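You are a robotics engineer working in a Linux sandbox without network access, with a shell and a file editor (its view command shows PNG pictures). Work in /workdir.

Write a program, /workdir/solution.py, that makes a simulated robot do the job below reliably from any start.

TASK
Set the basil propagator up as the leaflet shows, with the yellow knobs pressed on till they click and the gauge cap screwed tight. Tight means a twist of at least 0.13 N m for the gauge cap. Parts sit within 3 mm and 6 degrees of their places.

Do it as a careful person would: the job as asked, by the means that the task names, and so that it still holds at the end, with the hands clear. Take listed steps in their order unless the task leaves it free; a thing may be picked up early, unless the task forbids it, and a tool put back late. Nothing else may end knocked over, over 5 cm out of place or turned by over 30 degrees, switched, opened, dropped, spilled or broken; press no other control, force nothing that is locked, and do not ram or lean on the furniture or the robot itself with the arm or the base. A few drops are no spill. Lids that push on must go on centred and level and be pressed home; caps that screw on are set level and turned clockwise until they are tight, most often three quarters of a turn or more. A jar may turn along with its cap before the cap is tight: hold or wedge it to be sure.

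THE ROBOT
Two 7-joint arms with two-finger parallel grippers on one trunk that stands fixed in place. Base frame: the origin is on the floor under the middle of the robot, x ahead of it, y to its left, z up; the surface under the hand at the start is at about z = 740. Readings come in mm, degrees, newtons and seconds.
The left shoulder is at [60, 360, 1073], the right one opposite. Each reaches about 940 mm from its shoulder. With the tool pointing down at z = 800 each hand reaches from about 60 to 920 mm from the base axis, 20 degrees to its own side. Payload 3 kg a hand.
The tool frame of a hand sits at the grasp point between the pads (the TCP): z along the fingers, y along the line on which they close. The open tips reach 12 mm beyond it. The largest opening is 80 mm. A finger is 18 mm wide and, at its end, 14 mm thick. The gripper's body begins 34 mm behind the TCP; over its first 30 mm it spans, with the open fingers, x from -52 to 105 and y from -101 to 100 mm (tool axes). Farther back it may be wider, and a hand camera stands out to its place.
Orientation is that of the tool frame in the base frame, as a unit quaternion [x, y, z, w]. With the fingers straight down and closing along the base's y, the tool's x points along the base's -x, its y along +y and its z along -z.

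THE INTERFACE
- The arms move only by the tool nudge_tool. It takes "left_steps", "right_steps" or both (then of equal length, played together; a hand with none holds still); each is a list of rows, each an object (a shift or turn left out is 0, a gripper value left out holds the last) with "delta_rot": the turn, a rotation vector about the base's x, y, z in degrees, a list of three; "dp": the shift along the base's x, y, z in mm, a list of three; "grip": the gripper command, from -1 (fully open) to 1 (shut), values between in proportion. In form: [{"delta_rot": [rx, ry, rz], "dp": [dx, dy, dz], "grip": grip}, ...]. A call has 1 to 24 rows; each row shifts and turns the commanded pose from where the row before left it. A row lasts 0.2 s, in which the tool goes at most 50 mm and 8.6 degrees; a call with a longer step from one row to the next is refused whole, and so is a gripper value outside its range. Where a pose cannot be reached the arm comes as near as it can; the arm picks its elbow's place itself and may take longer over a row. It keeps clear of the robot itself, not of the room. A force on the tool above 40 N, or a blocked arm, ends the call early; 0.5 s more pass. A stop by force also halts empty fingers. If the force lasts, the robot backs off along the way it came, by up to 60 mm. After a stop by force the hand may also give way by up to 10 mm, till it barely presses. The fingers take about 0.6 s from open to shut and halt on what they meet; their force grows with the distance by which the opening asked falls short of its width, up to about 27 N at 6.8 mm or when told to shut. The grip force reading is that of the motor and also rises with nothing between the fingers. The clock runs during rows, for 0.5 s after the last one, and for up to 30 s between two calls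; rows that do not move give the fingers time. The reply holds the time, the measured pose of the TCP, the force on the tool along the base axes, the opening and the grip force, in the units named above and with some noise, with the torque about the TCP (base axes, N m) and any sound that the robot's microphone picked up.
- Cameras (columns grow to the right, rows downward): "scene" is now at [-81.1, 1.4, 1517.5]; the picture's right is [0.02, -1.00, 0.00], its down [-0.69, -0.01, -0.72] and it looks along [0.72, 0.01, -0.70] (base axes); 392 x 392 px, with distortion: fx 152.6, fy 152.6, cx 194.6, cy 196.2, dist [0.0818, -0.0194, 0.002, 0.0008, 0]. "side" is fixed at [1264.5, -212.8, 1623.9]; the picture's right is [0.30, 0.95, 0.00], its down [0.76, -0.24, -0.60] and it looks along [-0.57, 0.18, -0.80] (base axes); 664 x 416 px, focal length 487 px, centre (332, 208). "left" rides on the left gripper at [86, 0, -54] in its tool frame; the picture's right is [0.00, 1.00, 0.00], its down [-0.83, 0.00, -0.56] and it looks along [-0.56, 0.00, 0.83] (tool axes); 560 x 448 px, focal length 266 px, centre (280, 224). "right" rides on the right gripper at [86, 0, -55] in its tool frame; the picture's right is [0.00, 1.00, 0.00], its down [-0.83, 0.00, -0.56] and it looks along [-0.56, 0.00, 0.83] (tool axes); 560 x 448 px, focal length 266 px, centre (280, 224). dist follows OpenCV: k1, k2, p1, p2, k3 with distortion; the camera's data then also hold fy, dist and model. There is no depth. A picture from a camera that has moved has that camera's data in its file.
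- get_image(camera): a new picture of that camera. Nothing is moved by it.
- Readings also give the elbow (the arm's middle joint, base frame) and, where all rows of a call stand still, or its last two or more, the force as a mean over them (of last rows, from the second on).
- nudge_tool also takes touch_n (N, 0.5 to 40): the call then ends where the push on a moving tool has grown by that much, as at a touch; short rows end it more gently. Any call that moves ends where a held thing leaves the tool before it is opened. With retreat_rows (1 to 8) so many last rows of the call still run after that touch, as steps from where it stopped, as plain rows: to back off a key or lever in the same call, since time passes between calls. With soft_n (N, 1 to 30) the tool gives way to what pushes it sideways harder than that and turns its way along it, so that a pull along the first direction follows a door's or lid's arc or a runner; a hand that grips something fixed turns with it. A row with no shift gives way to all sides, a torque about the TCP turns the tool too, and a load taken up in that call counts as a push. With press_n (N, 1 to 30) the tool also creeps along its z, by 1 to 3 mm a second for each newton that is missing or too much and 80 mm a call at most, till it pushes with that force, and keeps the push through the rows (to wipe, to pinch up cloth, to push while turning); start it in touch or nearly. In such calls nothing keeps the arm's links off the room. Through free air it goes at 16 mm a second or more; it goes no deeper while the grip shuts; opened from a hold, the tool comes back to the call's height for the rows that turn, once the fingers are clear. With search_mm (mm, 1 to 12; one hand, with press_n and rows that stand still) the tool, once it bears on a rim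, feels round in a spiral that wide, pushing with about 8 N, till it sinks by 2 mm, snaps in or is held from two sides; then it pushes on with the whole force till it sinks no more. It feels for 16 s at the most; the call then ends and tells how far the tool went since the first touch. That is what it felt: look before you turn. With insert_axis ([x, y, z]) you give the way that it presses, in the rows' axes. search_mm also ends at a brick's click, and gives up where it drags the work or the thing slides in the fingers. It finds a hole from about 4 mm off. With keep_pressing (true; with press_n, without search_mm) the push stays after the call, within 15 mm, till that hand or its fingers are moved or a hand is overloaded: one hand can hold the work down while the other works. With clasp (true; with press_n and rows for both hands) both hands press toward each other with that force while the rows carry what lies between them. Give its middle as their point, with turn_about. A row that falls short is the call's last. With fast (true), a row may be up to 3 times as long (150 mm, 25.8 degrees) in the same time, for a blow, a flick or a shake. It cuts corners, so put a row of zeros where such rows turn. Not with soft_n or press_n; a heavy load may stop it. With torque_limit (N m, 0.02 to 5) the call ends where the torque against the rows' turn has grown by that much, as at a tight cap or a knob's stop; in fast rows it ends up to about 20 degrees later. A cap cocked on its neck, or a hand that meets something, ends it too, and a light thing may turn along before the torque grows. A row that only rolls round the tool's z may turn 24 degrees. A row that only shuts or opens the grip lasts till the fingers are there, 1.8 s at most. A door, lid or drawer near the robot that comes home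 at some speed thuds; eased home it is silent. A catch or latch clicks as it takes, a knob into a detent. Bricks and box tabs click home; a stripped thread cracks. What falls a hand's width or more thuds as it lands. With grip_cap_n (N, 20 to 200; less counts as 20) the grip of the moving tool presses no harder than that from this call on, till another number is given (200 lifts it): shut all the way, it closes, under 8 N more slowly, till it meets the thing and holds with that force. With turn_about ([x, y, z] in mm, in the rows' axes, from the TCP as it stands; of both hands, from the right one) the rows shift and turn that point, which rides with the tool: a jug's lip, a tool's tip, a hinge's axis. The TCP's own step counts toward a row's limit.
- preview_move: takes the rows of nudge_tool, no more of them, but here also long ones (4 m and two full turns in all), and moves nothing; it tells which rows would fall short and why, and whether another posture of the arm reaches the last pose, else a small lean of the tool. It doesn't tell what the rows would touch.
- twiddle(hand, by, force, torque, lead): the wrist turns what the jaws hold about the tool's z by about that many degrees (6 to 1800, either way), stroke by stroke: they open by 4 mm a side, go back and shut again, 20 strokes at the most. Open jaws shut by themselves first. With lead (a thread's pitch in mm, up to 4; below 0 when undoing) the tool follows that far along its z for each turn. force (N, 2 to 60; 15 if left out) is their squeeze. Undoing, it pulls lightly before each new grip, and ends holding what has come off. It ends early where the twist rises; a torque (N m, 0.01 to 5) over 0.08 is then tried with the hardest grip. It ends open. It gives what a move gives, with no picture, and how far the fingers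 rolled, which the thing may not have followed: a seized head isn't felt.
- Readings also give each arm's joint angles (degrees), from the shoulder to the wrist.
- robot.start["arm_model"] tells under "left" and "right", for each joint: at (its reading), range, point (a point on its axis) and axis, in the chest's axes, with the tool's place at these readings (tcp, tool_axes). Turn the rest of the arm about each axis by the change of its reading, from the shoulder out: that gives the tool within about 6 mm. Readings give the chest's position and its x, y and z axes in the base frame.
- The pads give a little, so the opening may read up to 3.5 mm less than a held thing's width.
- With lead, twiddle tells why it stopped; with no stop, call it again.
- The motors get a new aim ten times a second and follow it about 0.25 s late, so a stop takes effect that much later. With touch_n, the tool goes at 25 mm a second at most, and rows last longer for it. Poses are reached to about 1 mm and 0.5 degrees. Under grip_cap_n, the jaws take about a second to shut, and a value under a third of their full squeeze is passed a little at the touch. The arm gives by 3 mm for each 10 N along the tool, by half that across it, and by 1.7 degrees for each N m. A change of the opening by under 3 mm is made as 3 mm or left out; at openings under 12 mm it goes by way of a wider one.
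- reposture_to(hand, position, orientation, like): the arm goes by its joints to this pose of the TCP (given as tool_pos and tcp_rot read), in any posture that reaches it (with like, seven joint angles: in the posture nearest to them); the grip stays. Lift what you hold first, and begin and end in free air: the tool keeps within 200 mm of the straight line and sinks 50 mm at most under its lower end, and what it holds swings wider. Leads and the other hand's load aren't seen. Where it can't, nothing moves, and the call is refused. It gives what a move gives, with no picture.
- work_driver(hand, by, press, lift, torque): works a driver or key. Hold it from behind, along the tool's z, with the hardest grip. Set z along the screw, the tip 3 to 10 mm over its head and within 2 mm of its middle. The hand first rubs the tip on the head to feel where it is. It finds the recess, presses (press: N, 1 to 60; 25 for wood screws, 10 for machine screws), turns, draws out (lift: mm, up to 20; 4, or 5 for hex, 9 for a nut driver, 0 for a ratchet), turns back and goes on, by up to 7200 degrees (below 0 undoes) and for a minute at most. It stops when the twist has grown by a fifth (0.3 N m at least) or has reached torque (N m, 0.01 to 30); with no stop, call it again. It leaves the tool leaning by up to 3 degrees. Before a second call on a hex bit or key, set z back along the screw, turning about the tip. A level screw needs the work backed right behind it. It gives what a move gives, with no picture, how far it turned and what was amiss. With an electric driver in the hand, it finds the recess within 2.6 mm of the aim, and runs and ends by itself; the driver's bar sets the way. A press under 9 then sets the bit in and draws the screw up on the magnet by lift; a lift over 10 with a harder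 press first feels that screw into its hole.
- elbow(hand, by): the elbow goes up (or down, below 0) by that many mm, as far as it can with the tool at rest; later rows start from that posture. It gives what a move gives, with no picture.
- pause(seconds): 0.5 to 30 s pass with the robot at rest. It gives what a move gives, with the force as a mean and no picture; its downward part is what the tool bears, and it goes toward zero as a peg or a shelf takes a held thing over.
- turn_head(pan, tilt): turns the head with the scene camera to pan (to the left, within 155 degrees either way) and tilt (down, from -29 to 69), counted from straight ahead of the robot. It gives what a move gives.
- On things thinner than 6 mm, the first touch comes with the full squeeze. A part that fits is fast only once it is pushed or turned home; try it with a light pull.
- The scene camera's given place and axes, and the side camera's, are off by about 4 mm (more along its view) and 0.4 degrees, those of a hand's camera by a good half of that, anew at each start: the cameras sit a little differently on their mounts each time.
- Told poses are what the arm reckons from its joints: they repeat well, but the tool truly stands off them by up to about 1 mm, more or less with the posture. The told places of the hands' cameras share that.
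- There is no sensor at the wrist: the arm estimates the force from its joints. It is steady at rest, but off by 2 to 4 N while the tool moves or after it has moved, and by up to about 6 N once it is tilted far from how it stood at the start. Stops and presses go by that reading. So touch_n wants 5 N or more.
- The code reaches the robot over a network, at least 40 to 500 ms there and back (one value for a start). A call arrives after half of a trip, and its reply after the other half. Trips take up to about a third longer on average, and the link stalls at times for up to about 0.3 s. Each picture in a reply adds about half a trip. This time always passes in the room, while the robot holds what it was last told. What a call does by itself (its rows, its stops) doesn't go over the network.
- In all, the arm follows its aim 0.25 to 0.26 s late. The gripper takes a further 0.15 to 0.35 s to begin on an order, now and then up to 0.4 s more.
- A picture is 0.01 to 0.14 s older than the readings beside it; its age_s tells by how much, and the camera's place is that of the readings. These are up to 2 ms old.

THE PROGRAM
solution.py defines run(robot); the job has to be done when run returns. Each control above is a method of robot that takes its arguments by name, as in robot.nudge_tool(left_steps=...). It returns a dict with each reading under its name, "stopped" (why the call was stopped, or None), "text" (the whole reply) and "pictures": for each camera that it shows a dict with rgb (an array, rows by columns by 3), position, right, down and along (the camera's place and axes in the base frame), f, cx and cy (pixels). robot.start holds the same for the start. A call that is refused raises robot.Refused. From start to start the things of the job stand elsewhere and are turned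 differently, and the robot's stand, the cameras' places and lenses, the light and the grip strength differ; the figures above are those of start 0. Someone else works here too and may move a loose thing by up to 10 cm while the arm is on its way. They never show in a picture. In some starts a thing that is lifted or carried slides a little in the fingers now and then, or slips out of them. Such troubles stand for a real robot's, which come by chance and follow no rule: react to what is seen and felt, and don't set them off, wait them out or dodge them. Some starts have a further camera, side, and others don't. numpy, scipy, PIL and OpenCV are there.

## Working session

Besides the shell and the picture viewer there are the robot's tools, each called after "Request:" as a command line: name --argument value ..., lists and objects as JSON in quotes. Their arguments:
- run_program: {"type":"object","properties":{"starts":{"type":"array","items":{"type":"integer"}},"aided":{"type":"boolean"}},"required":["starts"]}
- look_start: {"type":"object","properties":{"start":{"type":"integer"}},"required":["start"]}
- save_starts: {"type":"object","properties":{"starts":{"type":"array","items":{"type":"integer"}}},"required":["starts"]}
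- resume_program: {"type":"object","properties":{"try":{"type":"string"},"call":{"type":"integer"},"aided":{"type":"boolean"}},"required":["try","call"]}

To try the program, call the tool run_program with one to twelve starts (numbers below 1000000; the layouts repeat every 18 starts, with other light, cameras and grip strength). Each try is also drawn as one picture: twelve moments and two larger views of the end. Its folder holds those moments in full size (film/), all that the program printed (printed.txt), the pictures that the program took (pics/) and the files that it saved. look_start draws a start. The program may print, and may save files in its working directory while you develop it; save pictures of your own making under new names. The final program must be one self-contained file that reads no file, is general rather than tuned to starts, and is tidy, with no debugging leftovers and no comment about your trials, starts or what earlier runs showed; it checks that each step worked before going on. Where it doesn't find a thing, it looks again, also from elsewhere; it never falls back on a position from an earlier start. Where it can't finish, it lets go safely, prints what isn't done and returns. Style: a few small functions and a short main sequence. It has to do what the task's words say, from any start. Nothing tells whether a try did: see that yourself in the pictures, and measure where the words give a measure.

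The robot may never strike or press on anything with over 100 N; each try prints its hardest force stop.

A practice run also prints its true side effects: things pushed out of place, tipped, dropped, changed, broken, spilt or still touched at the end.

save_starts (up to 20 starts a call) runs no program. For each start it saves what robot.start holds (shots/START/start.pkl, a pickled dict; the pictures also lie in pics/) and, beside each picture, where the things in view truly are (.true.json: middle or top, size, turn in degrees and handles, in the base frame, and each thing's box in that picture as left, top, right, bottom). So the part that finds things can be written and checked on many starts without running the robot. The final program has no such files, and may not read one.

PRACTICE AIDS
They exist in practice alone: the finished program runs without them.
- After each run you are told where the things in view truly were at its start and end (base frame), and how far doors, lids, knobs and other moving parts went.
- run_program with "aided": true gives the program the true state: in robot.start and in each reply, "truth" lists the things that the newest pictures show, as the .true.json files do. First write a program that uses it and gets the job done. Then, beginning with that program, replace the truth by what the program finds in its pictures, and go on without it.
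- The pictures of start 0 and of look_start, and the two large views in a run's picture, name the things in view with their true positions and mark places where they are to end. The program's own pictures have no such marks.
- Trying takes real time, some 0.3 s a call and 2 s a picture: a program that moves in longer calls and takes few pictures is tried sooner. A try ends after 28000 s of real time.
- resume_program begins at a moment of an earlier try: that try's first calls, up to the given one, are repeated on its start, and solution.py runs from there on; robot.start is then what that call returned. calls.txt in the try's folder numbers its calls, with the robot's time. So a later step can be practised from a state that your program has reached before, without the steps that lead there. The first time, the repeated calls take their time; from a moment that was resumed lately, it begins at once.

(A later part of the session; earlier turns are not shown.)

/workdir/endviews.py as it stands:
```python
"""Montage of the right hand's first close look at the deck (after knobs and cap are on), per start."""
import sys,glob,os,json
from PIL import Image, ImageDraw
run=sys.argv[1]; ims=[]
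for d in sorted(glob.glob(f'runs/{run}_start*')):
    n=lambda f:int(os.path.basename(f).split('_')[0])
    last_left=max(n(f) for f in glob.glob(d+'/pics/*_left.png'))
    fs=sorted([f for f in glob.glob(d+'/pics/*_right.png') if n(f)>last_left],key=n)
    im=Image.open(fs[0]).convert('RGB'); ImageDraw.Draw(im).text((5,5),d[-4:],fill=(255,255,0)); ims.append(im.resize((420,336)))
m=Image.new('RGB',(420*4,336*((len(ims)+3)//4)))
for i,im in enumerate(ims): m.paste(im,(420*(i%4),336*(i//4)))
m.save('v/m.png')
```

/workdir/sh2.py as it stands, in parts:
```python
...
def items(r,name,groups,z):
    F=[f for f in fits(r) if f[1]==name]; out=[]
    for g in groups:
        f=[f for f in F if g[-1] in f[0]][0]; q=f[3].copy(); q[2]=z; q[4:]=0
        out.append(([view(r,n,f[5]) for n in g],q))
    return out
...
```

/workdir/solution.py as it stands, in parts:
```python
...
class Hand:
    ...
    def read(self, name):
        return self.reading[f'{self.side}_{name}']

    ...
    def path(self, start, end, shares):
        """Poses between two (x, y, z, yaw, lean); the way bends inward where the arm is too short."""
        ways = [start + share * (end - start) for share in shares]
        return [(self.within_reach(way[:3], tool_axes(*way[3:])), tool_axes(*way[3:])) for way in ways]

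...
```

Request:
run_program --starts '[1036,1037,1038,1039,1040,1041,1042,1043,1044,1045,1046,1047]' --aided false

```text
start 1036: the program ran to its end; ended at 1551 s after 876 calls; force stops 0; side effects: none; picture: runs/043_start1036/film.png
truly, at the start (base frame, mm): propagator tank middle [766.0, 4.0, 778.0], turned -21.0 degrees; planting deck middle [656.0, 297.0, 758.0], turned -92.0 degrees; level float middle [837.0, 341.0, 796.0], turned -92.0 degrees; seedling pot middle [584.0, -217.0, 766.0], turned -90.0 degrees; basil seedling middle [584.0, -299.0, 780.0], turned 180.0 degrees; clear dome middle [583.0, -384.0, 776.0], turned -90.0 degrees; seedling pot middle [662.0, -217.0, 766.0], turned -90.0 degrees; basil seedling middle [662.0, -299.0, 780.0], turned -145.0 degrees; clear dome middle [661.0, -384.0, 776.0], turned -90.0 degrees; seedling pot middle [740.0, -217.0, 766.0], turned -90.0 degrees; basil seedling middle [740.0, -299.0, 780.0], turned -110.0 degrees; clear dome middle [739.0, -384.0, 776.0], turned -90.0 degrees; seedling pot middle [818.0, -217.0, 766.0], turned -90.0 degrees; basil seedling middle [818.0, -299.0, 780.0], turned -75.0 degrees; clear dome middle [817.0, -384.0, 776.0], turned -90.0 degrees; locking knob middle [783.0, 319.0, 751.0], turned -4.0 degrees
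truly, at the end (base frame, mm): propagator tank middle [614.0, 8.0, 778.0], turned 90.0 degrees; planting deck middle [614.0, 7.0, 814.0], turned -90.0 degrees; level float middle [614.0, 9.0, 793.0], turned -113.0 degrees; seedling pot middle [655.0, -46.0, 794.0], turned -57.0 degrees; basil seedling middle [574.0, -46.0, 811.0], turned -176.0 degrees; clear dome middle [574.0, -46.0, 838.0], turned -56.0 degrees; seedling pot middle [573.0, 60.0, 794.0], turned -34.0 degrees; basil seedling middle [654.0, 62.0, 811.0], turned -136.0 degrees; clear dome middle [572.0, 60.0, 838.0], turned -49.0 degrees; seedling pot middle [574.0, -46.0, 794.0], turned -154.0 degrees; basil seedling middle [656.0, -46.0, 811.0], turned -128.0 degrees; clear dome middle [655.0, -46.0, 838.0], turned -61.0 degrees; seedling pot middle [655.0, 61.0, 794.0], turned -116.0 degrees; basil seedling middle [573.0, 60.0, 811.0], turned 9.0 degrees; clear dome middle [655.0, 62.0, 838.0], turned -63.0 degrees; locking knob middle [682.0, 111.0, 814.0], turned -12.0 degrees
Trouble: the seedling is not seen in the fingers.
Trouble: the fingers did not close on the dome.
The propagator is set up.

start 1037: the program ran to its end; ended at 1355 s after 704 calls; force stops 0; side effects: none; picture: runs/043_start1037/film.png
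truly, at the start (base frame, mm): propagator tank middle [809.0, -38.0, 778.0], turned -84.0 degrees; planting deck middle [661.0, 251.0, 758.0], turned -93.0 degrees; level float middle [843.0, 292.0, 796.0], turned -93.0 degrees; seedling pot middle [624.0, -266.0, 766.0], turned -84.0 degrees; basil seedling middle [632.0, -347.0, 780.0], turned -174.0 degrees; clear dome middle [641.0, -432.0, 776.0], turned -84.0 degrees; seedling pot middle [701.0, -258.0, 766.0], turned -84.0 degrees; basil seedling middle [710.0, -339.0, 780.0], turned -139.0 degrees; clear dome middle [718.0, -424.0, 776.0], turned -84.0 degrees; seedling pot middle [779.0, -250.0, 766.0], turned -84.0 degrees; basil seedling middle [787.0, -331.0, 780.0], turned -104.0 degrees; clear dome middle [796.0, -416.0, 776.0], turned -84.0 degrees; seedling pot middle [856.0, -242.0, 766.0], turned -84.0 degrees; basil seedling middle [865.0, -323.0, 780.0], turned -69.0 degrees; clear dome middle [873.0, -408.0, 776.0], turned -84.0 degrees; locking knob middle [786.0, 292.0, 751.0], turned 156.0 degrees
truly, at the end (base frame, mm): propagator tank middle [640.0, -47.0, 778.0], turned -91.0 degrees; planting deck middle [641.0, -47.0, 814.0], turned -91.0 degrees; level float middle [642.0, -48.0, 793.0], turned -124.0 degrees; seedling pot middle [681.0, 5.0, 794.0], turned -23.0 degrees; basil seedling middle [601.0, 8.0, 811.0], turned -81.0 degrees; clear dome middle [600.0, 7.0, 838.0], turned -43.0 degrees; seedling pot middle [682.0, -101.0, 794.0], turned -121.0 degrees; basil seedling middle [682.0, -102.0, 811.0], turned -158.0 degrees; clear dome middle [682.0, -102.0, 838.0], turned -56.0 degrees; seedling pot middle [600.0, 7.0, 794.0], turned 1.0 degrees; basil seedling middle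 [682.0, 6.0, 811.0], turned -96.0 degrees; clear dome middle [682.0, 5.0, 838.0], turned -49.0 degrees; seedling pot middle [599.0, -100.0, 794.0], turned -67.0 degrees; basil seedling middle [599.0, -100.0, 811.0], turned -66.0 degrees; clear dome middle [599.0, -100.0, 838.0], turned -55.0 degrees; locking knob middle [710.0, 55.0, 814.0], turned 167.0 degrees
The propagator is set up.

start 1038: the program ran to its end; ended at 1561 s after 805 calls; force stops 0; side effects: none; picture: runs/043_start1038/film.png
truly, at the start (base frame, mm): propagator tank middle [838.0, -54.0, 778.0], turned -100.0 degrees; planting deck middle [659.0, 237.0, 758.0], turned -89.0 degrees; level float middle [838.0, 290.0, 796.0], turned -89.0 degrees; seedling pot middle [620.0, -258.0, 766.0], turned -92.0 degrees; basil seedling middle [617.0, -340.0, 780.0], turned 178.0 degrees; clear dome middle [615.0, -425.0, 776.0], turned -92.0 degrees; seedling pot middle [698.0, -261.0, 766.0], turned -92.0 degrees; basil seedling middle [695.0, -343.0, 780.0], turned -147.0 degrees; clear dome middle [693.0, -428.0, 776.0], turned -92.0 degrees; seedling pot middle [776.0, -263.0, 766.0], turned -92.0 degrees; basil seedling middle [773.0, -345.0, 780.0], turned -112.0 degrees; clear dome middle [771.0, -430.0, 776.0], turned -92.0 degrees; seedling pot middle [854.0, -266.0, 766.0], turned -92.0 degrees; basil seedling middle [851.0, -348.0, 780.0], turned -77.0 degrees; clear dome middle [849.0, -433.0, 776.0], turned -92.0 degrees; locking knob middle [910.0, 240.0, 747.0], turned -78.0 degrees
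truly, at the end (base frame, mm): propagator tank middle [633.0, -47.0, 778.0], turned -89.0 degrees; planting deck middle [634.0, -48.0, 814.0], turned -89.0 degrees; level float middle [633.0, -46.0, 793.0], turned -130.0 degrees; seedling pot middle [674.0, 6.0, 794.0], turned -30.0 degrees; basil seedling middle [675.0, 5.0, 811.0], turned -163.0 degrees; clear dome middle [593.0, -102.0, 838.0], turned -59.0 degrees; seedling pot middle [676.0, -100.0, 794.0], turned -128.0 degrees; basil seedling middle [677.0, -100.0, 811.0], turned -166.0 degrees; clear dome middle [593.0, 6.0, 838.0], turned -51.0 degrees; seedling pot middle [593.0, 6.0, 794.0], turned -5.0 degrees; basil seedling middle [592.0, 7.0, 811.0], turned -19.0 degrees; clear dome middle [677.0, -100.0, 838.0], turned -63.0 degrees; seedling pot middle [593.0, -102.0, 794.0], turned -113.0 degrees; basil seedling middle [593.0, -101.0, 811.0], turned -63.0 degrees; clear dome middle [674.0, 5.0, 838.0], turned -55.0 degrees; locking knob middle [564.0, 55.0, 814.0], turned -121.0 degrees
The propagator is set up.

start 1039: the program ran to its end; ended at 1229 s after 732 calls; force stops 0; side effects: none; picture: runs/043_start1039/film.png
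truly, at the start (base frame, mm): propagator tank middle [785.0, -24.0, 778.0], turned 174.0 degrees; planting deck middle [648.0, 234.0, 758.0], turned -89.0 degrees; level float middle [827.0, 288.0, 796.0], turned -89.0 degrees; seedling pot middle [619.0, -254.0, 766.0], turned -97.0 degrees; basil seedling middle [609.0, -335.0, 780.0], turned 173.0 degrees; clear dome middle [599.0, -419.0, 776.0], turned -97.0 degrees; seedling pot middle [696.0, -263.0, 766.0], turned -97.0 degrees; basil seedling middle [686.0, -344.0, 780.0], turned -152.0 degrees; clear dome middle [676.0, -429.0, 776.0], turned -97.0 degrees; seedling pot middle [773.0, -272.0, 766.0], turned -97.0 degrees; basil seedling middle [764.0, -354.0, 780.0], turned -117.0 degrees; clear dome middle [753.0, -438.0, 776.0], turned -97.0 degrees; seedling pot middle [851.0, -282.0, 766.0], turned -97.0 degrees; basil seedling middle [841.0, -363.0, 780.0], turned -82.0 degrees; clear dome middle [831.0, -447.0, 776.0], turned -97.0 degrees; locking knob middle [892.0, 259.0, 747.0], turned 36.0 degrees
truly, at the end (base frame, mm): propagator tank middle [629.0, -49.0, 778.0], turned -90.0 degrees; planting deck middle [629.0, -48.0, 814.0], turned -89.0 degrees; level float middle [630.0, -49.0, 793.0], turned -130.0 degrees; seedling pot middle [670.0, -102.0, 794.0], turned -68.0 degrees; basil seedling middle [669.0, 5.0, 811.0], turned -168.0 degrees; clear dome middle [668.0, 5.0, 838.0], turned -60.0 degrees; seedling pot middle [587.0, 3.0, 794.0], turned -61.0 degrees; basil seedling middle [670.0, -101.0, 811.0], turned -171.0 degrees; clear dome middle [670.0, -103.0, 838.0], turned -68.0 degrees; seedling pot middle [589.0, -101.0, 794.0], turned -149.0 degrees; basil seedling middle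 [587.0, 1.0, 811.0], turned -22.0 degrees; clear dome middle [586.0, 3.0, 838.0], turned -56.0 degrees; seedling pot middle [669.0, 4.0, 794.0], turned -111.0 degrees; basil seedling middle [588.0, -102.0, 811.0], turned -75.0 degrees; clear dome middle [588.0, -101.0, 838.0], turned -64.0 degrees; locking knob middle [560.0, 54.0, 814.0], turned -7.0 degrees
The propagator is set up.

start 1040: the program ran to its end; ended at 1352 s after 823 calls; force stops 0; side effects: none; picture: runs/043_start1040/film.png
truly, at the start (base frame, mm): propagator tank middle [694.0, -78.0, 778.0], turned 9.0 degrees; planting deck middle [681.0, 241.0, 758.0], turned -91.0 degrees; level float middle [862.0, 288.0, 796.0], turned -91.0 degrees; seedling pot middle [601.0, -262.0, 766.0], turned -91.0 degrees; basil seedling middle [599.0, -344.0, 780.0], turned 179.0 degrees; clear dome middle [597.0, -429.0, 776.0], turned -91.0 degrees; seedling pot middle [679.0, -264.0, 766.0], turned -91.0 degrees; basil seedling middle [677.0, -346.0, 780.0], turned -146.0 degrees; clear dome middle [675.0, -431.0, 776.0], turned -91.0 degrees; seedling pot middle [757.0, -266.0, 766.0], turned -91.0 degrees; basil seedling middle [755.0, -348.0, 780.0], turned -111.0 degrees; clear dome middle [753.0, -433.0, 776.0], turned -91.0 degrees; seedling pot middle [835.0, -268.0, 766.0], turned -91.0 degrees; basil seedling middle [833.0, -350.0, 780.0], turned -76.0 degrees; clear dome middle [831.0, -435.0, 776.0], turned -91.0 degrees; locking knob middle [896.0, 338.0, 751.0], turned -57.0 degrees
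truly, at the end (base frame, mm): propagator tank middle [627.0, -51.0, 778.0], turned 92.0 degrees; planting deck middle [627.0, -52.0, 814.0], turned -87.0 degrees; level float middle [627.0, -51.0, 793.0], turned -129.0 degrees; seedling pot middle [671.0, -104.0, 794.0], turned -69.0 degrees; basil seedling middle [666.0, 2.0, 811.0], turned -162.0 degrees; clear dome middle [589.0, -107.0, 838.0], turned -58.0 degrees; seedling pot middle [589.0, -106.0, 794.0], turned -154.0 degrees; basil seedling middle [671.0, -104.0, 811.0], turned -155.0 degrees; clear dome middle [583.0, -1.0, 838.0], turned -50.0 degrees; seedling pot middle [585.0, 0.0, 794.0], turned -5.0 degrees; basil seedling middle [584.0, -1.0, 811.0], turned -118.0 degrees; clear dome middle [670.0, -104.0, 838.0], turned -63.0 degrees; seedling pot middle [666.0, 3.0, 794.0], turned -117.0 degrees; basil seedling middle [588.0, -107.0, 811.0], turned -62.0 degrees; clear dome middle [666.0, 3.0, 838.0], turned -53.0 degrees; locking knob middle [555.0, 49.0, 814.0], turned -74.0 degrees
The propagator is set up.

start 1041: the program ran to its end; ended at 1387 s after 807 calls; force stops 0; side effects: none; picture: runs/043_start1041/film.png
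truly, at the start (base frame, mm): propagator tank middle [736.0, -60.0, 778.0], turned 86.0 degrees; planting deck middle [665.0, 237.0, 758.0], turned -87.0 degrees; level float middle [843.0, 295.0, 796.0], turned -87.0 degrees; seedling pot middle [593.0, -273.0, 766.0], turned -91.0 degrees; basil seedling middle [592.0, -355.0, 780.0], turned 179.0 degrees; clear dome middle [591.0, -440.0, 776.0], turned -91.0 degrees; seedling pot middle [671.0, -274.0, 766.0], turned -91.0 degrees; basil seedling middle [670.0, -356.0, 780.0], turned -146.0 degrees; clear dome middle [669.0, -441.0, 776.0], turned -91.0 degrees; seedling pot middle [749.0, -275.0, 766.0], turned -91.0 degrees; basil seedling middle [748.0, -357.0, 780.0], turned -111.0 degrees; clear dome middle [747.0, -442.0, 776.0], turned -91.0 degrees; seedling pot middle [827.0, -276.0, 766.0], turned -91.0 degrees; basil seedling middle [826.0, -358.0, 780.0], turned -76.0 degrees; clear dome middle [825.0, -443.0, 776.0], turned -91.0 degrees; locking knob middle [864.0, 363.0, 751.0], turned 92.0 degrees
truly, at the end (base frame, mm): propagator tank middle [623.0, -53.0, 778.0], turned 90.0 degrees; planting deck middle [623.0, -54.0, 814.0], turned -90.0 degrees; level float middle [623.0, -53.0, 793.0], turned -129.0 degrees; seedling pot middle [666.0, -107.0, 794.0], turned -59.0 degrees; basil seedling middle [664.0, 0.0, 811.0], turned -159.0 degrees; clear dome middle [582.0, -107.0, 838.0], turned -57.0 degrees; seedling pot middle [583.0, -2.0, 794.0], turned -65.0 degrees; basil seedling middle [667.0, -107.0, 811.0], turned -163.0 degrees; clear dome middle [582.0, -3.0, 838.0], turned -49.0 degrees; seedling pot middle [582.0, -106.0, 794.0], turned -151.0 degrees; basil seedling middle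 [583.0, -3.0, 811.0], turned -16.0 degrees; clear dome middle [666.0, -108.0, 838.0], turned -61.0 degrees; seedling pot middle [665.0, -1.0, 794.0], turned -116.0 degrees; basil seedling middle [582.0, -107.0, 811.0], turned -61.0 degrees; clear dome middle [664.0, -1.0, 838.0], turned -54.0 degrees; locking knob middle [691.0, 50.0, 814.0], turned 66.0 degrees
The propagator is set up.

start 1042: the program ran to its end; ended at 1196 s after 720 calls; force stops 0; side effects: none; picture: runs/043_start1042/film.png
truly, at the start (base frame, mm): propagator tank middle [791.0, -50.0, 778.0], turned -16.0 degrees; planting deck middle [684.0, 241.0, 758.0], turned -87.0 degrees; level float middle [861.0, 300.0, 796.0], turned -87.0 degrees; seedling pot middle [608.0, -273.0, 766.0], turned -91.0 degrees; basil seedling middle [607.0, -355.0, 780.0], turned 179.0 degrees; clear dome middle [605.0, -440.0, 776.0], turned -91.0 degrees; seedling pot middle [686.0, -274.0, 766.0], turned -91.0 degrees; basil seedling middle [685.0, -356.0, 780.0], turned -146.0 degrees; clear dome middle [683.0, -441.0, 776.0], turned -91.0 degrees; seedling pot middle [764.0, -276.0, 766.0], turned -91.0 degrees; basil seedling middle [763.0, -358.0, 780.0], turned -111.0 degrees; clear dome middle [761.0, -443.0, 776.0], turned -91.0 degrees; seedling pot middle [842.0, -277.0, 766.0], turned -91.0 degrees; basil seedling middle [841.0, -359.0, 780.0], turned -76.0 degrees; clear dome middle [839.0, -444.0, 776.0], turned -91.0 degrees; locking knob middle [828.0, 370.0, 751.0], turned -85.0 degrees
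truly, at the end (base frame, mm): propagator tank middle [639.0, -45.0, 778.0], turned 89.0 degrees; planting deck middle [640.0, -45.0, 814.0], turned -91.0 degrees; level float middle [638.0, -44.0, 793.0], turned -129.0 degrees; seedling pot middle [681.0, -99.0, 794.0], turned -67.0 degrees; basil seedling middle [682.0, 8.0, 811.0], turned -171.0 degrees; clear dome middle [598.0, -98.0, 838.0], turned -57.0 degrees; seedling pot middle [600.0, 9.0, 794.0], turned -59.0 degrees; basil seedling middle [680.0, -98.0, 811.0], turned -164.0 degrees; clear dome middle [599.0, 9.0, 838.0], turned -49.0 degrees; seedling pot middle [598.0, -97.0, 794.0], turned -152.0 degrees; basil seedling middle [600.0, 8.0, 811.0], turned -27.0 degrees; clear dome middle [682.0, -99.0, 838.0], turned -62.0 degrees; seedling pot middle [683.0, 8.0, 794.0], turned -117.0 degrees; basil seedling middle [597.0, -97.0, 811.0], turned -70.0 degrees; clear dome middle [683.0, 8.0, 838.0], turned -55.0 degrees; locking knob middle [572.0, 59.0, 814.0], turned -27.0 degrees
Trouble: the dome is not where it was seen.
The propagator is set up.

start 1043: the program ran to its end; ended at 1338 s after 847 calls; force stops 0; side effects: none; picture: runs/043_start1043/film.png
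truly, at the start (base frame, mm): propagator tank middle [782.0, -51.0, 778.0], turned 4.0 degrees; planting deck middle [667.0, 248.0, 758.0], turned -88.0 degrees; level float middle [845.0, 303.0, 796.0], turned -88.0 degrees; seedling pot middle [616.0, -267.0, 766.0], turned -92.0 degrees; basil seedling middle [614.0, -349.0, 780.0], turned 178.0 degrees; clear dome middle [611.0, -434.0, 776.0], turned -92.0 degrees; seedling pot middle [694.0, -270.0, 766.0], turned -92.0 degrees; basil seedling middle [692.0, -351.0, 780.0], turned -147.0 degrees; clear dome middle [689.0, -436.0, 776.0], turned -92.0 degrees; seedling pot middle [772.0, -272.0, 766.0], turned -92.0 degrees; basil seedling middle [770.0, -354.0, 780.0], turned -112.0 degrees; clear dome middle [767.0, -439.0, 776.0], turned -92.0 degrees; seedling pot middle [850.0, -274.0, 766.0], turned -92.0 degrees; basil seedling middle [847.0, -356.0, 780.0], turned -77.0 degrees; clear dome middle [845.0, -441.0, 776.0], turned -92.0 degrees; locking knob middle [870.0, 355.0, 751.0], turned 137.0 degrees
truly, at the end (base frame, mm): propagator tank middle [640.0, -35.0, 778.0], turned 90.0 degrees; planting deck middle [641.0, -36.0, 814.0], turned -90.0 degrees; level float middle [641.0, -35.0, 793.0], turned -129.0 degrees; seedling pot middle [681.0, -89.0, 794.0], turned -67.0 degrees; basil seedling middle [681.0, 17.0, 811.0], turned -171.0 degrees; clear dome middle [599.0, -89.0, 838.0], turned -57.0 degrees; seedling pot middle [599.0, 18.0, 794.0], turned -5.0 degrees; basil seedling middle [683.0, -89.0, 811.0], turned -163.0 degrees; clear dome middle [599.0, 18.0, 838.0], turned -49.0 degrees; seedling pot middle [599.0, -89.0, 794.0], turned -152.0 degrees; basil seedling middle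 [599.0, 18.0, 811.0], turned -27.0 degrees; clear dome middle [681.0, -89.0, 838.0], turned -62.0 degrees; seedling pot middle [682.0, 18.0, 794.0], turned -107.0 degrees; basil seedling middle [599.0, -89.0, 811.0], turned -70.0 degrees; clear dome middle [682.0, 17.0, 838.0], turned -54.0 degrees; locking knob middle [572.0, 68.0, 814.0], turned 97.0 degrees
The propagator is set up.

start 1044: the program ran to its end; ended at 1403 s after 825 calls; force stops 0; side effects: none; picture: runs/043_start1044/film.png
truly, at the start (base frame, mm): propagator tank middle [698.0, -28.0, 778.0], turned -175.0 degrees; planting deck middle [670.0, 291.0, 758.0], turned -90.0 degrees; level float middle [850.0, 341.0, 796.0], turned -90.0 degrees; seedling pot middle [633.0, -224.0, 766.0], turned -89.0 degrees; basil seedling middle [635.0, -306.0, 780.0], turned -179.0 degrees; clear dome middle [637.0, -391.0, 776.0], turned -89.0 degrees; seedling pot middle [711.0, -222.0, 766.0], turned -89.0 degrees; basil seedling middle [713.0, -304.0, 780.0], turned -144.0 degrees; clear dome middle [715.0, -389.0, 776.0], turned -89.0 degrees; seedling pot middle [789.0, -221.0, 766.0], turned -89.0 degrees; basil seedling middle [791.0, -303.0, 780.0], turned -109.0 degrees; clear dome middle [793.0, -388.0, 776.0], turned -89.0 degrees; seedling pot middle [867.0, -219.0, 766.0], turned -89.0 degrees; basil seedling middle [869.0, -301.0, 780.0], turned -74.0 degrees; clear dome middle [871.0, -386.0, 776.0], turned -89.0 degrees; locking knob middle [813.0, 418.0, 751.0], turned -134.0 degrees
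truly, at the end (base frame, mm): propagator tank middle [648.0, 5.0, 778.0], turned -89.0 degrees; planting deck middle [648.0, 6.0, 814.0], turned -89.0 degrees; level float middle [647.0, 6.0, 793.0], turned -119.0 degrees; seedling pot middle [688.0, 59.0, 794.0], turned -28.0 degrees; basil seedling middle [687.0, 60.0, 811.0], turned -171.0 degrees; clear dome middle [606.0, 58.0, 838.0], turned -48.0 degrees; seedling pot middle [690.0, -47.0, 794.0], turned -121.0 degrees; basil seedling middle [691.0, -47.0, 811.0], turned -162.0 degrees; clear dome middle [690.0, -47.0, 838.0], turned -60.0 degrees; seedling pot middle [605.0, 58.0, 794.0], turned -172.0 degrees; basil seedling middle [606.0, 57.0, 811.0], turned -24.0 degrees; clear dome middle [688.0, 59.0, 838.0], turned -52.0 degrees; seedling pot middle [608.0, -48.0, 794.0], turned -69.0 degrees; basil seedling middle [608.0, -48.0, 811.0], turned -70.0 degrees; clear dome middle [608.0, -48.0, 838.0], turned -58.0 degrees; locking knob middle [581.0, -99.0, 814.0], turned 180.0 degrees
The propagator is set up.

start 1045: the program ran to its end; ended at 1433 s after 812 calls; force stops 0; side effects: none; picture: runs/043_start1045/film.png
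truly, at the start (base frame, mm): propagator tank middle [761.0, -56.0, 778.0], turned -10.0 degrees; planting deck middle [649.0, 241.0, 758.0], turned -88.0 degrees; level float middle [827.0, 297.0, 796.0], turned -88.0 degrees; seedling pot middle [630.0, -282.0, 766.0], turned -90.0 degrees; basil seedling middle [630.0, -364.0, 780.0], turned -180.0 degrees; clear dome middle [630.0, -449.0, 776.0], turned -90.0 degrees; seedling pot middle [708.0, -282.0, 766.0], turned -90.0 degrees; basil seedling middle [708.0, -364.0, 780.0], turned -145.0 degrees; clear dome middle [708.0, -449.0, 776.0], turned -90.0 degrees; seedling pot middle [786.0, -281.0, 766.0], turned -90.0 degrees; basil seedling middle [786.0, -363.0, 780.0], turned -110.0 degrees; clear dome middle [786.0, -448.0, 776.0], turned -90.0 degrees; seedling pot middle [864.0, -281.0, 766.0], turned -90.0 degrees; basil seedling middle [864.0, -363.0, 780.0], turned -75.0 degrees; clear dome middle [864.0, -448.0, 776.0], turned -90.0 degrees; locking knob middle [804.0, 356.0, 751.0], turned 156.0 degrees
truly, at the end (base frame, mm): propagator tank middle [623.0, -44.0, 778.0], turned 91.0 degrees; planting deck middle [624.0, -43.0, 814.0], turned -89.0 degrees; level float middle [623.0, -44.0, 793.0], turned -119.0 degrees; seedling pot middle [664.0, 11.0, 794.0], turned -28.0 degrees; basil seedling middle [581.0, 11.0, 811.0], turned -84.0 degrees; clear dome middle [582.0, 10.0, 838.0], turned -45.0 degrees; seedling pot middle [666.0, -96.0, 794.0], turned -174.0 degrees; basil seedling middle [666.0, -95.0, 811.0], turned -161.0 degrees; clear dome middle [666.0, -96.0, 838.0], turned -59.0 degrees; seedling pot middle [582.0, 10.0, 794.0], turned -62.0 degrees; basil seedling middle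 [663.0, 12.0, 811.0], turned -98.0 degrees; clear dome middle [664.0, 12.0, 838.0], turned -51.0 degrees; seedling pot middle [583.0, -98.0, 794.0], turned -69.0 degrees; basil seedling middle [583.0, -97.0, 811.0], turned -68.0 degrees; clear dome middle [583.0, -97.0, 838.0], turned -56.0 degrees; locking knob middle [688.0, 61.0, 814.0], turned 56.0 degrees
Trouble: the gauge cap is not where it was seen.
The propagator is set up.

start 1046: the program ran to its end; ended at 1204 s after 692 calls; force stops 0; side effects: none; picture: runs/043_start1046/film.png
truly, at the start (base frame, mm): propagator tank middle [726.0, -75.0, 778.0], turned -168.0 degrees; planting deck middle [663.0, 238.0, 758.0], turned -89.0 degrees; level float middle [842.0, 290.0, 796.0], turned -89.0 degrees; seedling pot middle [623.0, -261.0, 766.0], turned -93.0 degrees; basil seedling middle [619.0, -343.0, 780.0], turned 177.0 degrees; clear dome middle [615.0, -428.0, 776.0], turned -93.0 degrees; seedling pot middle [701.0, -264.0, 766.0], turned -93.0 degrees; basil seedling middle [697.0, -346.0, 780.0], turned -148.0 degrees; clear dome middle [693.0, -431.0, 776.0], turned -93.0 degrees; seedling pot middle [779.0, -268.0, 766.0], turned -93.0 degrees; basil seedling middle [775.0, -350.0, 780.0], turned -113.0 degrees; clear dome middle [771.0, -435.0, 776.0], turned -93.0 degrees; seedling pot middle [857.0, -272.0, 766.0], turned -93.0 degrees; basil seedling middle [853.0, -354.0, 780.0], turned -78.0 degrees; clear dome middle [849.0, -439.0, 776.0], turned -93.0 degrees; locking knob middle [784.0, 329.0, 751.0], turned -179.0 degrees
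truly, at the end (base frame, mm): propagator tank middle [635.0, -48.0, 778.0], turned -89.0 degrees; planting deck middle [635.0, -48.0, 814.0], turned -89.0 degrees; level float middle [635.0, -47.0, 793.0], turned -119.0 degrees; seedling pot middle [677.0, 6.0, 794.0], turned -22.0 degrees; basil seedling middle [677.0, 7.0, 811.0], turned -164.0 degrees; clear dome middle [595.0, -101.0, 838.0], turned -60.0 degrees; seedling pot middle [677.0, -99.0, 794.0], turned -128.0 degrees; basil seedling middle [678.0, -101.0, 811.0], turned -166.0 degrees; clear dome middle [593.0, 6.0, 838.0], turned -52.0 degrees; seedling pot middle [594.0, -101.0, 794.0], turned -145.0 degrees; basil seedling middle [594.0, 5.0, 811.0], turned -20.0 degrees; clear dome middle [677.0, -100.0, 838.0], turned -64.0 degrees; seedling pot middle [594.0, 5.0, 794.0], turned -135.0 degrees; basil seedling middle [595.0, -102.0, 811.0], turned -63.0 degrees; clear dome middle [676.0, 6.0, 838.0], turned -56.0 degrees; locking knob middle [704.0, -150.0, 814.0], turned 146.0 degrees
The propagator is set up.

start 1047: the program ran to its end; ended at 1512 s after 749 calls; force stops 0; side effects: none; picture: runs/043_start1047/film.png
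truly, at the start (base frame, mm): propagator tank middle [770.0, -13.0, 778.0], turned -90.0 degrees; planting deck middle [669.0, 292.0, 758.0], turned -92.0 degrees; level float middle [851.0, 334.0, 796.0], turned -92.0 degrees; seedling pot middle [597.0, -222.0, 766.0], turned -87.0 degrees; basil seedling middle [601.0, -304.0, 780.0], turned -177.0 degrees; clear dome middle [606.0, -389.0, 776.0], turned -87.0 degrees; seedling pot middle [675.0, -218.0, 766.0], turned -87.0 degrees; basil seedling middle [679.0, -300.0, 780.0], turned -142.0 degrees; clear dome middle [683.0, -385.0, 776.0], turned -87.0 degrees; seedling pot middle [753.0, -214.0, 766.0], turned -87.0 degrees; basil seedling middle [757.0, -296.0, 780.0], turned -107.0 degrees; clear dome middle [761.0, -381.0, 776.0], turned -87.0 degrees; seedling pot middle [831.0, -210.0, 766.0], turned -87.0 degrees; basil seedling middle [835.0, -292.0, 780.0], turned -72.0 degrees; clear dome middle [839.0, -377.0, 776.0], turned -87.0 degrees; locking knob middle [800.0, 409.0, 751.0], turned -170.0 degrees
truly, at the end (base frame, mm): propagator tank middle [624.0, 1.0, 778.0], turned -90.0 degrees; planting deck middle [625.0, 0.0, 814.0], turned -90.0 degrees; level float middle [624.0, 0.0, 793.0], turned -123.0 degrees; seedling pot middle [665.0, -53.0, 794.0], turned -58.0 degrees; basil seedling middle [666.0, 54.0, 811.0], turned -168.0 degrees; clear dome middle [583.0, -54.0, 838.0], turned -54.0 degrees; seedling pot middle [585.0, 54.0, 794.0], turned -12.0 degrees; basil seedling middle [666.0, -53.0, 811.0], turned -160.0 degrees; clear dome middle [585.0, 53.0, 838.0], turned -47.0 degrees; seedling pot middle [583.0, -53.0, 794.0], turned -158.0 degrees; basil seedling middle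 [584.0, 53.0, 811.0], turned -24.0 degrees; clear dome middle [665.0, -54.0, 838.0], turned -58.0 degrees; seedling pot middle [666.0, 53.0, 794.0], turned -113.0 degrees; basil seedling middle [583.0, -53.0, 811.0], turned -67.0 degrees; clear dome middle [666.0, 53.0, 838.0], turned -51.0 degrees; locking knob middle [556.0, 104.0, 814.0], turned 82.0 degrees
The propagator is set up.
```

```bash
cd /workdir; md5sum solution.py runs/043_start1036/solution.py; python endviews.py 043; cp v/m.png v/knobs.png; python - <<'E'
from PIL import Image, ImageDraw
import glob,os,numpy as np
m=Image.new('RGB',(420*4,336*3))
for i,s in enumerate(range(1036,1048)):
    fs=sorted(glob.glob(f'runs/043_start{s}/pics/*_right.png'), key=lambda f:int(os.path.basename(f).split('_')[0]))
    im=Image.open(fs[-1]).convert('RGB').resize((420,336)); ImageDraw.Draw(im).text((5,5),str(s),fill=(255,255,0)); m.paste(im,(420*(i%4),336*(i//4)))
m.save('v/end0.png')
# true end places from the reply: deck x, y, yaw; float; pots, seedlings and domes; knob
D={1036:((614,7,-90),(614,9),[655,-46,574,-46,574,-46,573,60,654,62,572,60,574,-46,656,-46,655,-46,655,61,573,60,655,62],(682,111)),
1037:((641,-47,-91),(642,-48),[681,5,601,8,600,7,682,-101,682,-102,682,-102,600,7,682,6,682,5,599,-100,599,-100,599,-100],(710,55)),
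1038:((634,-48,-89),(633,-46),[674,6,675,5,593,-102,676,-100,677,-100,593,6,593,6,592,7,677,-100,593,-102,593,-101,674,5],(564,55)),
1039:((629,-48,-89),(630,-49),[670,-102,669,5,668,5,587,3,670,-101,670,-103,589,-101,587,1,586,3,669,4,588,-102,588,-101],(560,54)),
1040:((627,-52,-87),(627,-51),[671,-104,666,2,589,-107,589,-106,671,-104,583,-1,585,0,584,-1,670,-104,666,3,588,-107,666,3],(555,49)),
1041:((623,-54,-90),(623,-53),[666,-107,664,0,582,-107,583,-2,667,-107,582,-3,582,-106,583,-3,666,-108,665,-1,582,-107,664,-1],(691,50)),
1042:((640,-45,-91),(638,-44),[681,-99,682,8,598,-98,600,9,680,-98,599,9,598,-97,600,8,682,-99,683,8,597,-97,683,8],(572,59)),
1043:((641,-36,-90),(641,-35),[681,-89,681,17,599,-89,599,18,683,-89,599,18,599,-89,599,18,681,-89,682,18,599,-89,682,17],(572,68)),
1044:((648,6,-89),(647,6),[688,59,687,60,606,58,690,-47,691,-47,690,-47,605,58,606,57,688,59,608,-48,608,-48,608,-48],(581,-99)),
1045:((624,-43,-89),(623,-44),[664,11,581,11,582,10,666,-96,666,-95,666,-96,582,10,663,12,664,12,583,-98,583,-97,583,-97],(688,61)),
1046:((635,-48,-89),(635,-47),[677,6,677,7,595,-101,677,-99,678,-101,593,6,594,-101,594,5,677,-100,594,5,595,-102,676,6],(704,-150)),
1047:((625,0,-90),(624,0),[665,-53,666,54,583,-54,585,54,666,-53,585,53,583,-53,584,53,665,-54,666,53,583,-53,666,53],(556,104))}
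for s,(d,f,p,k) in D.items():
    a=np.radians(d[2]+90); R=np.array([[np.cos(a),-np.sin(a)],[np.sin(a),np.cos(a)]])
    off=lambda q,seat:np.linalg.norm(np.abs((np.reshape(q,(-1,2))-d[:2])@R)-seat,axis=1)
    o=off(p,(41,53)).reshape(4,3).max(0)
    print(s,'float %.1f pot %.1f seedling %.1f dome %.1f knob %.1f'%(off(f,(0,0))[0],*o,off(k,(68,103))[0]), 'repostures', open(f'runs/043_start{s}/calls.txt').read().count('reposture'))
E
ls runs/043_start1036/pics/*_right.png | sed 's/.*\///;s/_.*//' | sort -n | tail -85 | tr '\n' ' '
```

```text
d0f453876799271653a2bb955c54d9ac  solution.py
d0f453876799271653a2bb955c54d9ac  runs/043_start1036/solution.py
1036 float 2.0 pot 1.0 seedling 2.2 dome 2.0 knob 1.0 repostures 0
1037 float 1.4 pot 1.9 seedling 1.6 dome 1.6 knob 0.8 repostures 0
1038 float 2.2 pot 2.0 seedling 2.7 dome 2.0 knob 1.2 repostures 0
1039 float 1.4 pot 2.0 seedling 3.3 dome 2.9 knob 0.8 repostures 0
1040 float 1.0 pot 2.1 seedling 1.4 dome 1.4 knob 2.1 repostures 0
1041 float 1.0 pot 2.0 seedling 3.0 dome 2.2 knob 1.0 repostures 0
1042 float 2.2 pot 1.3 seedling 1.1 dome 2.0 knob 1.8 repostures 0
1043 float 1.0 pot 1.4 seedling 1.4 dome 1.4 knob 1.4 repostures 0
1044 float 1.0 pot 1.1 seedling 1.3 dome 0.7 knob 1.2 repostures 0
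1045 float 1.4 pot 1.6 seedling 2.0 dome 1.3 knob 2.2 repostures 0
1046 float 1.0 pot 2.0 seedling 2.3 dome 1.7 knob 0.8 repostures 0
1047 float 1.0 pot 1.4 seedling 1.0 dome 1.4 knob 1.4 repostures 0
472 481 484 491 496 500 511 514 521 526 530 545 551 555 562 566 570 578 585 595 598 602 605 611 615 618 623 627 634 641 644 652 657 661 685 691 694 701 706 710 718 732 736 740 743 747 751 758 764 767 775 779 783 791 794 797 800 803 806 810 814 818 822 831 834 841 845 849 859 862 869 873 877 886 889 896 900 905 915 918 925 928 931 934 937 
```

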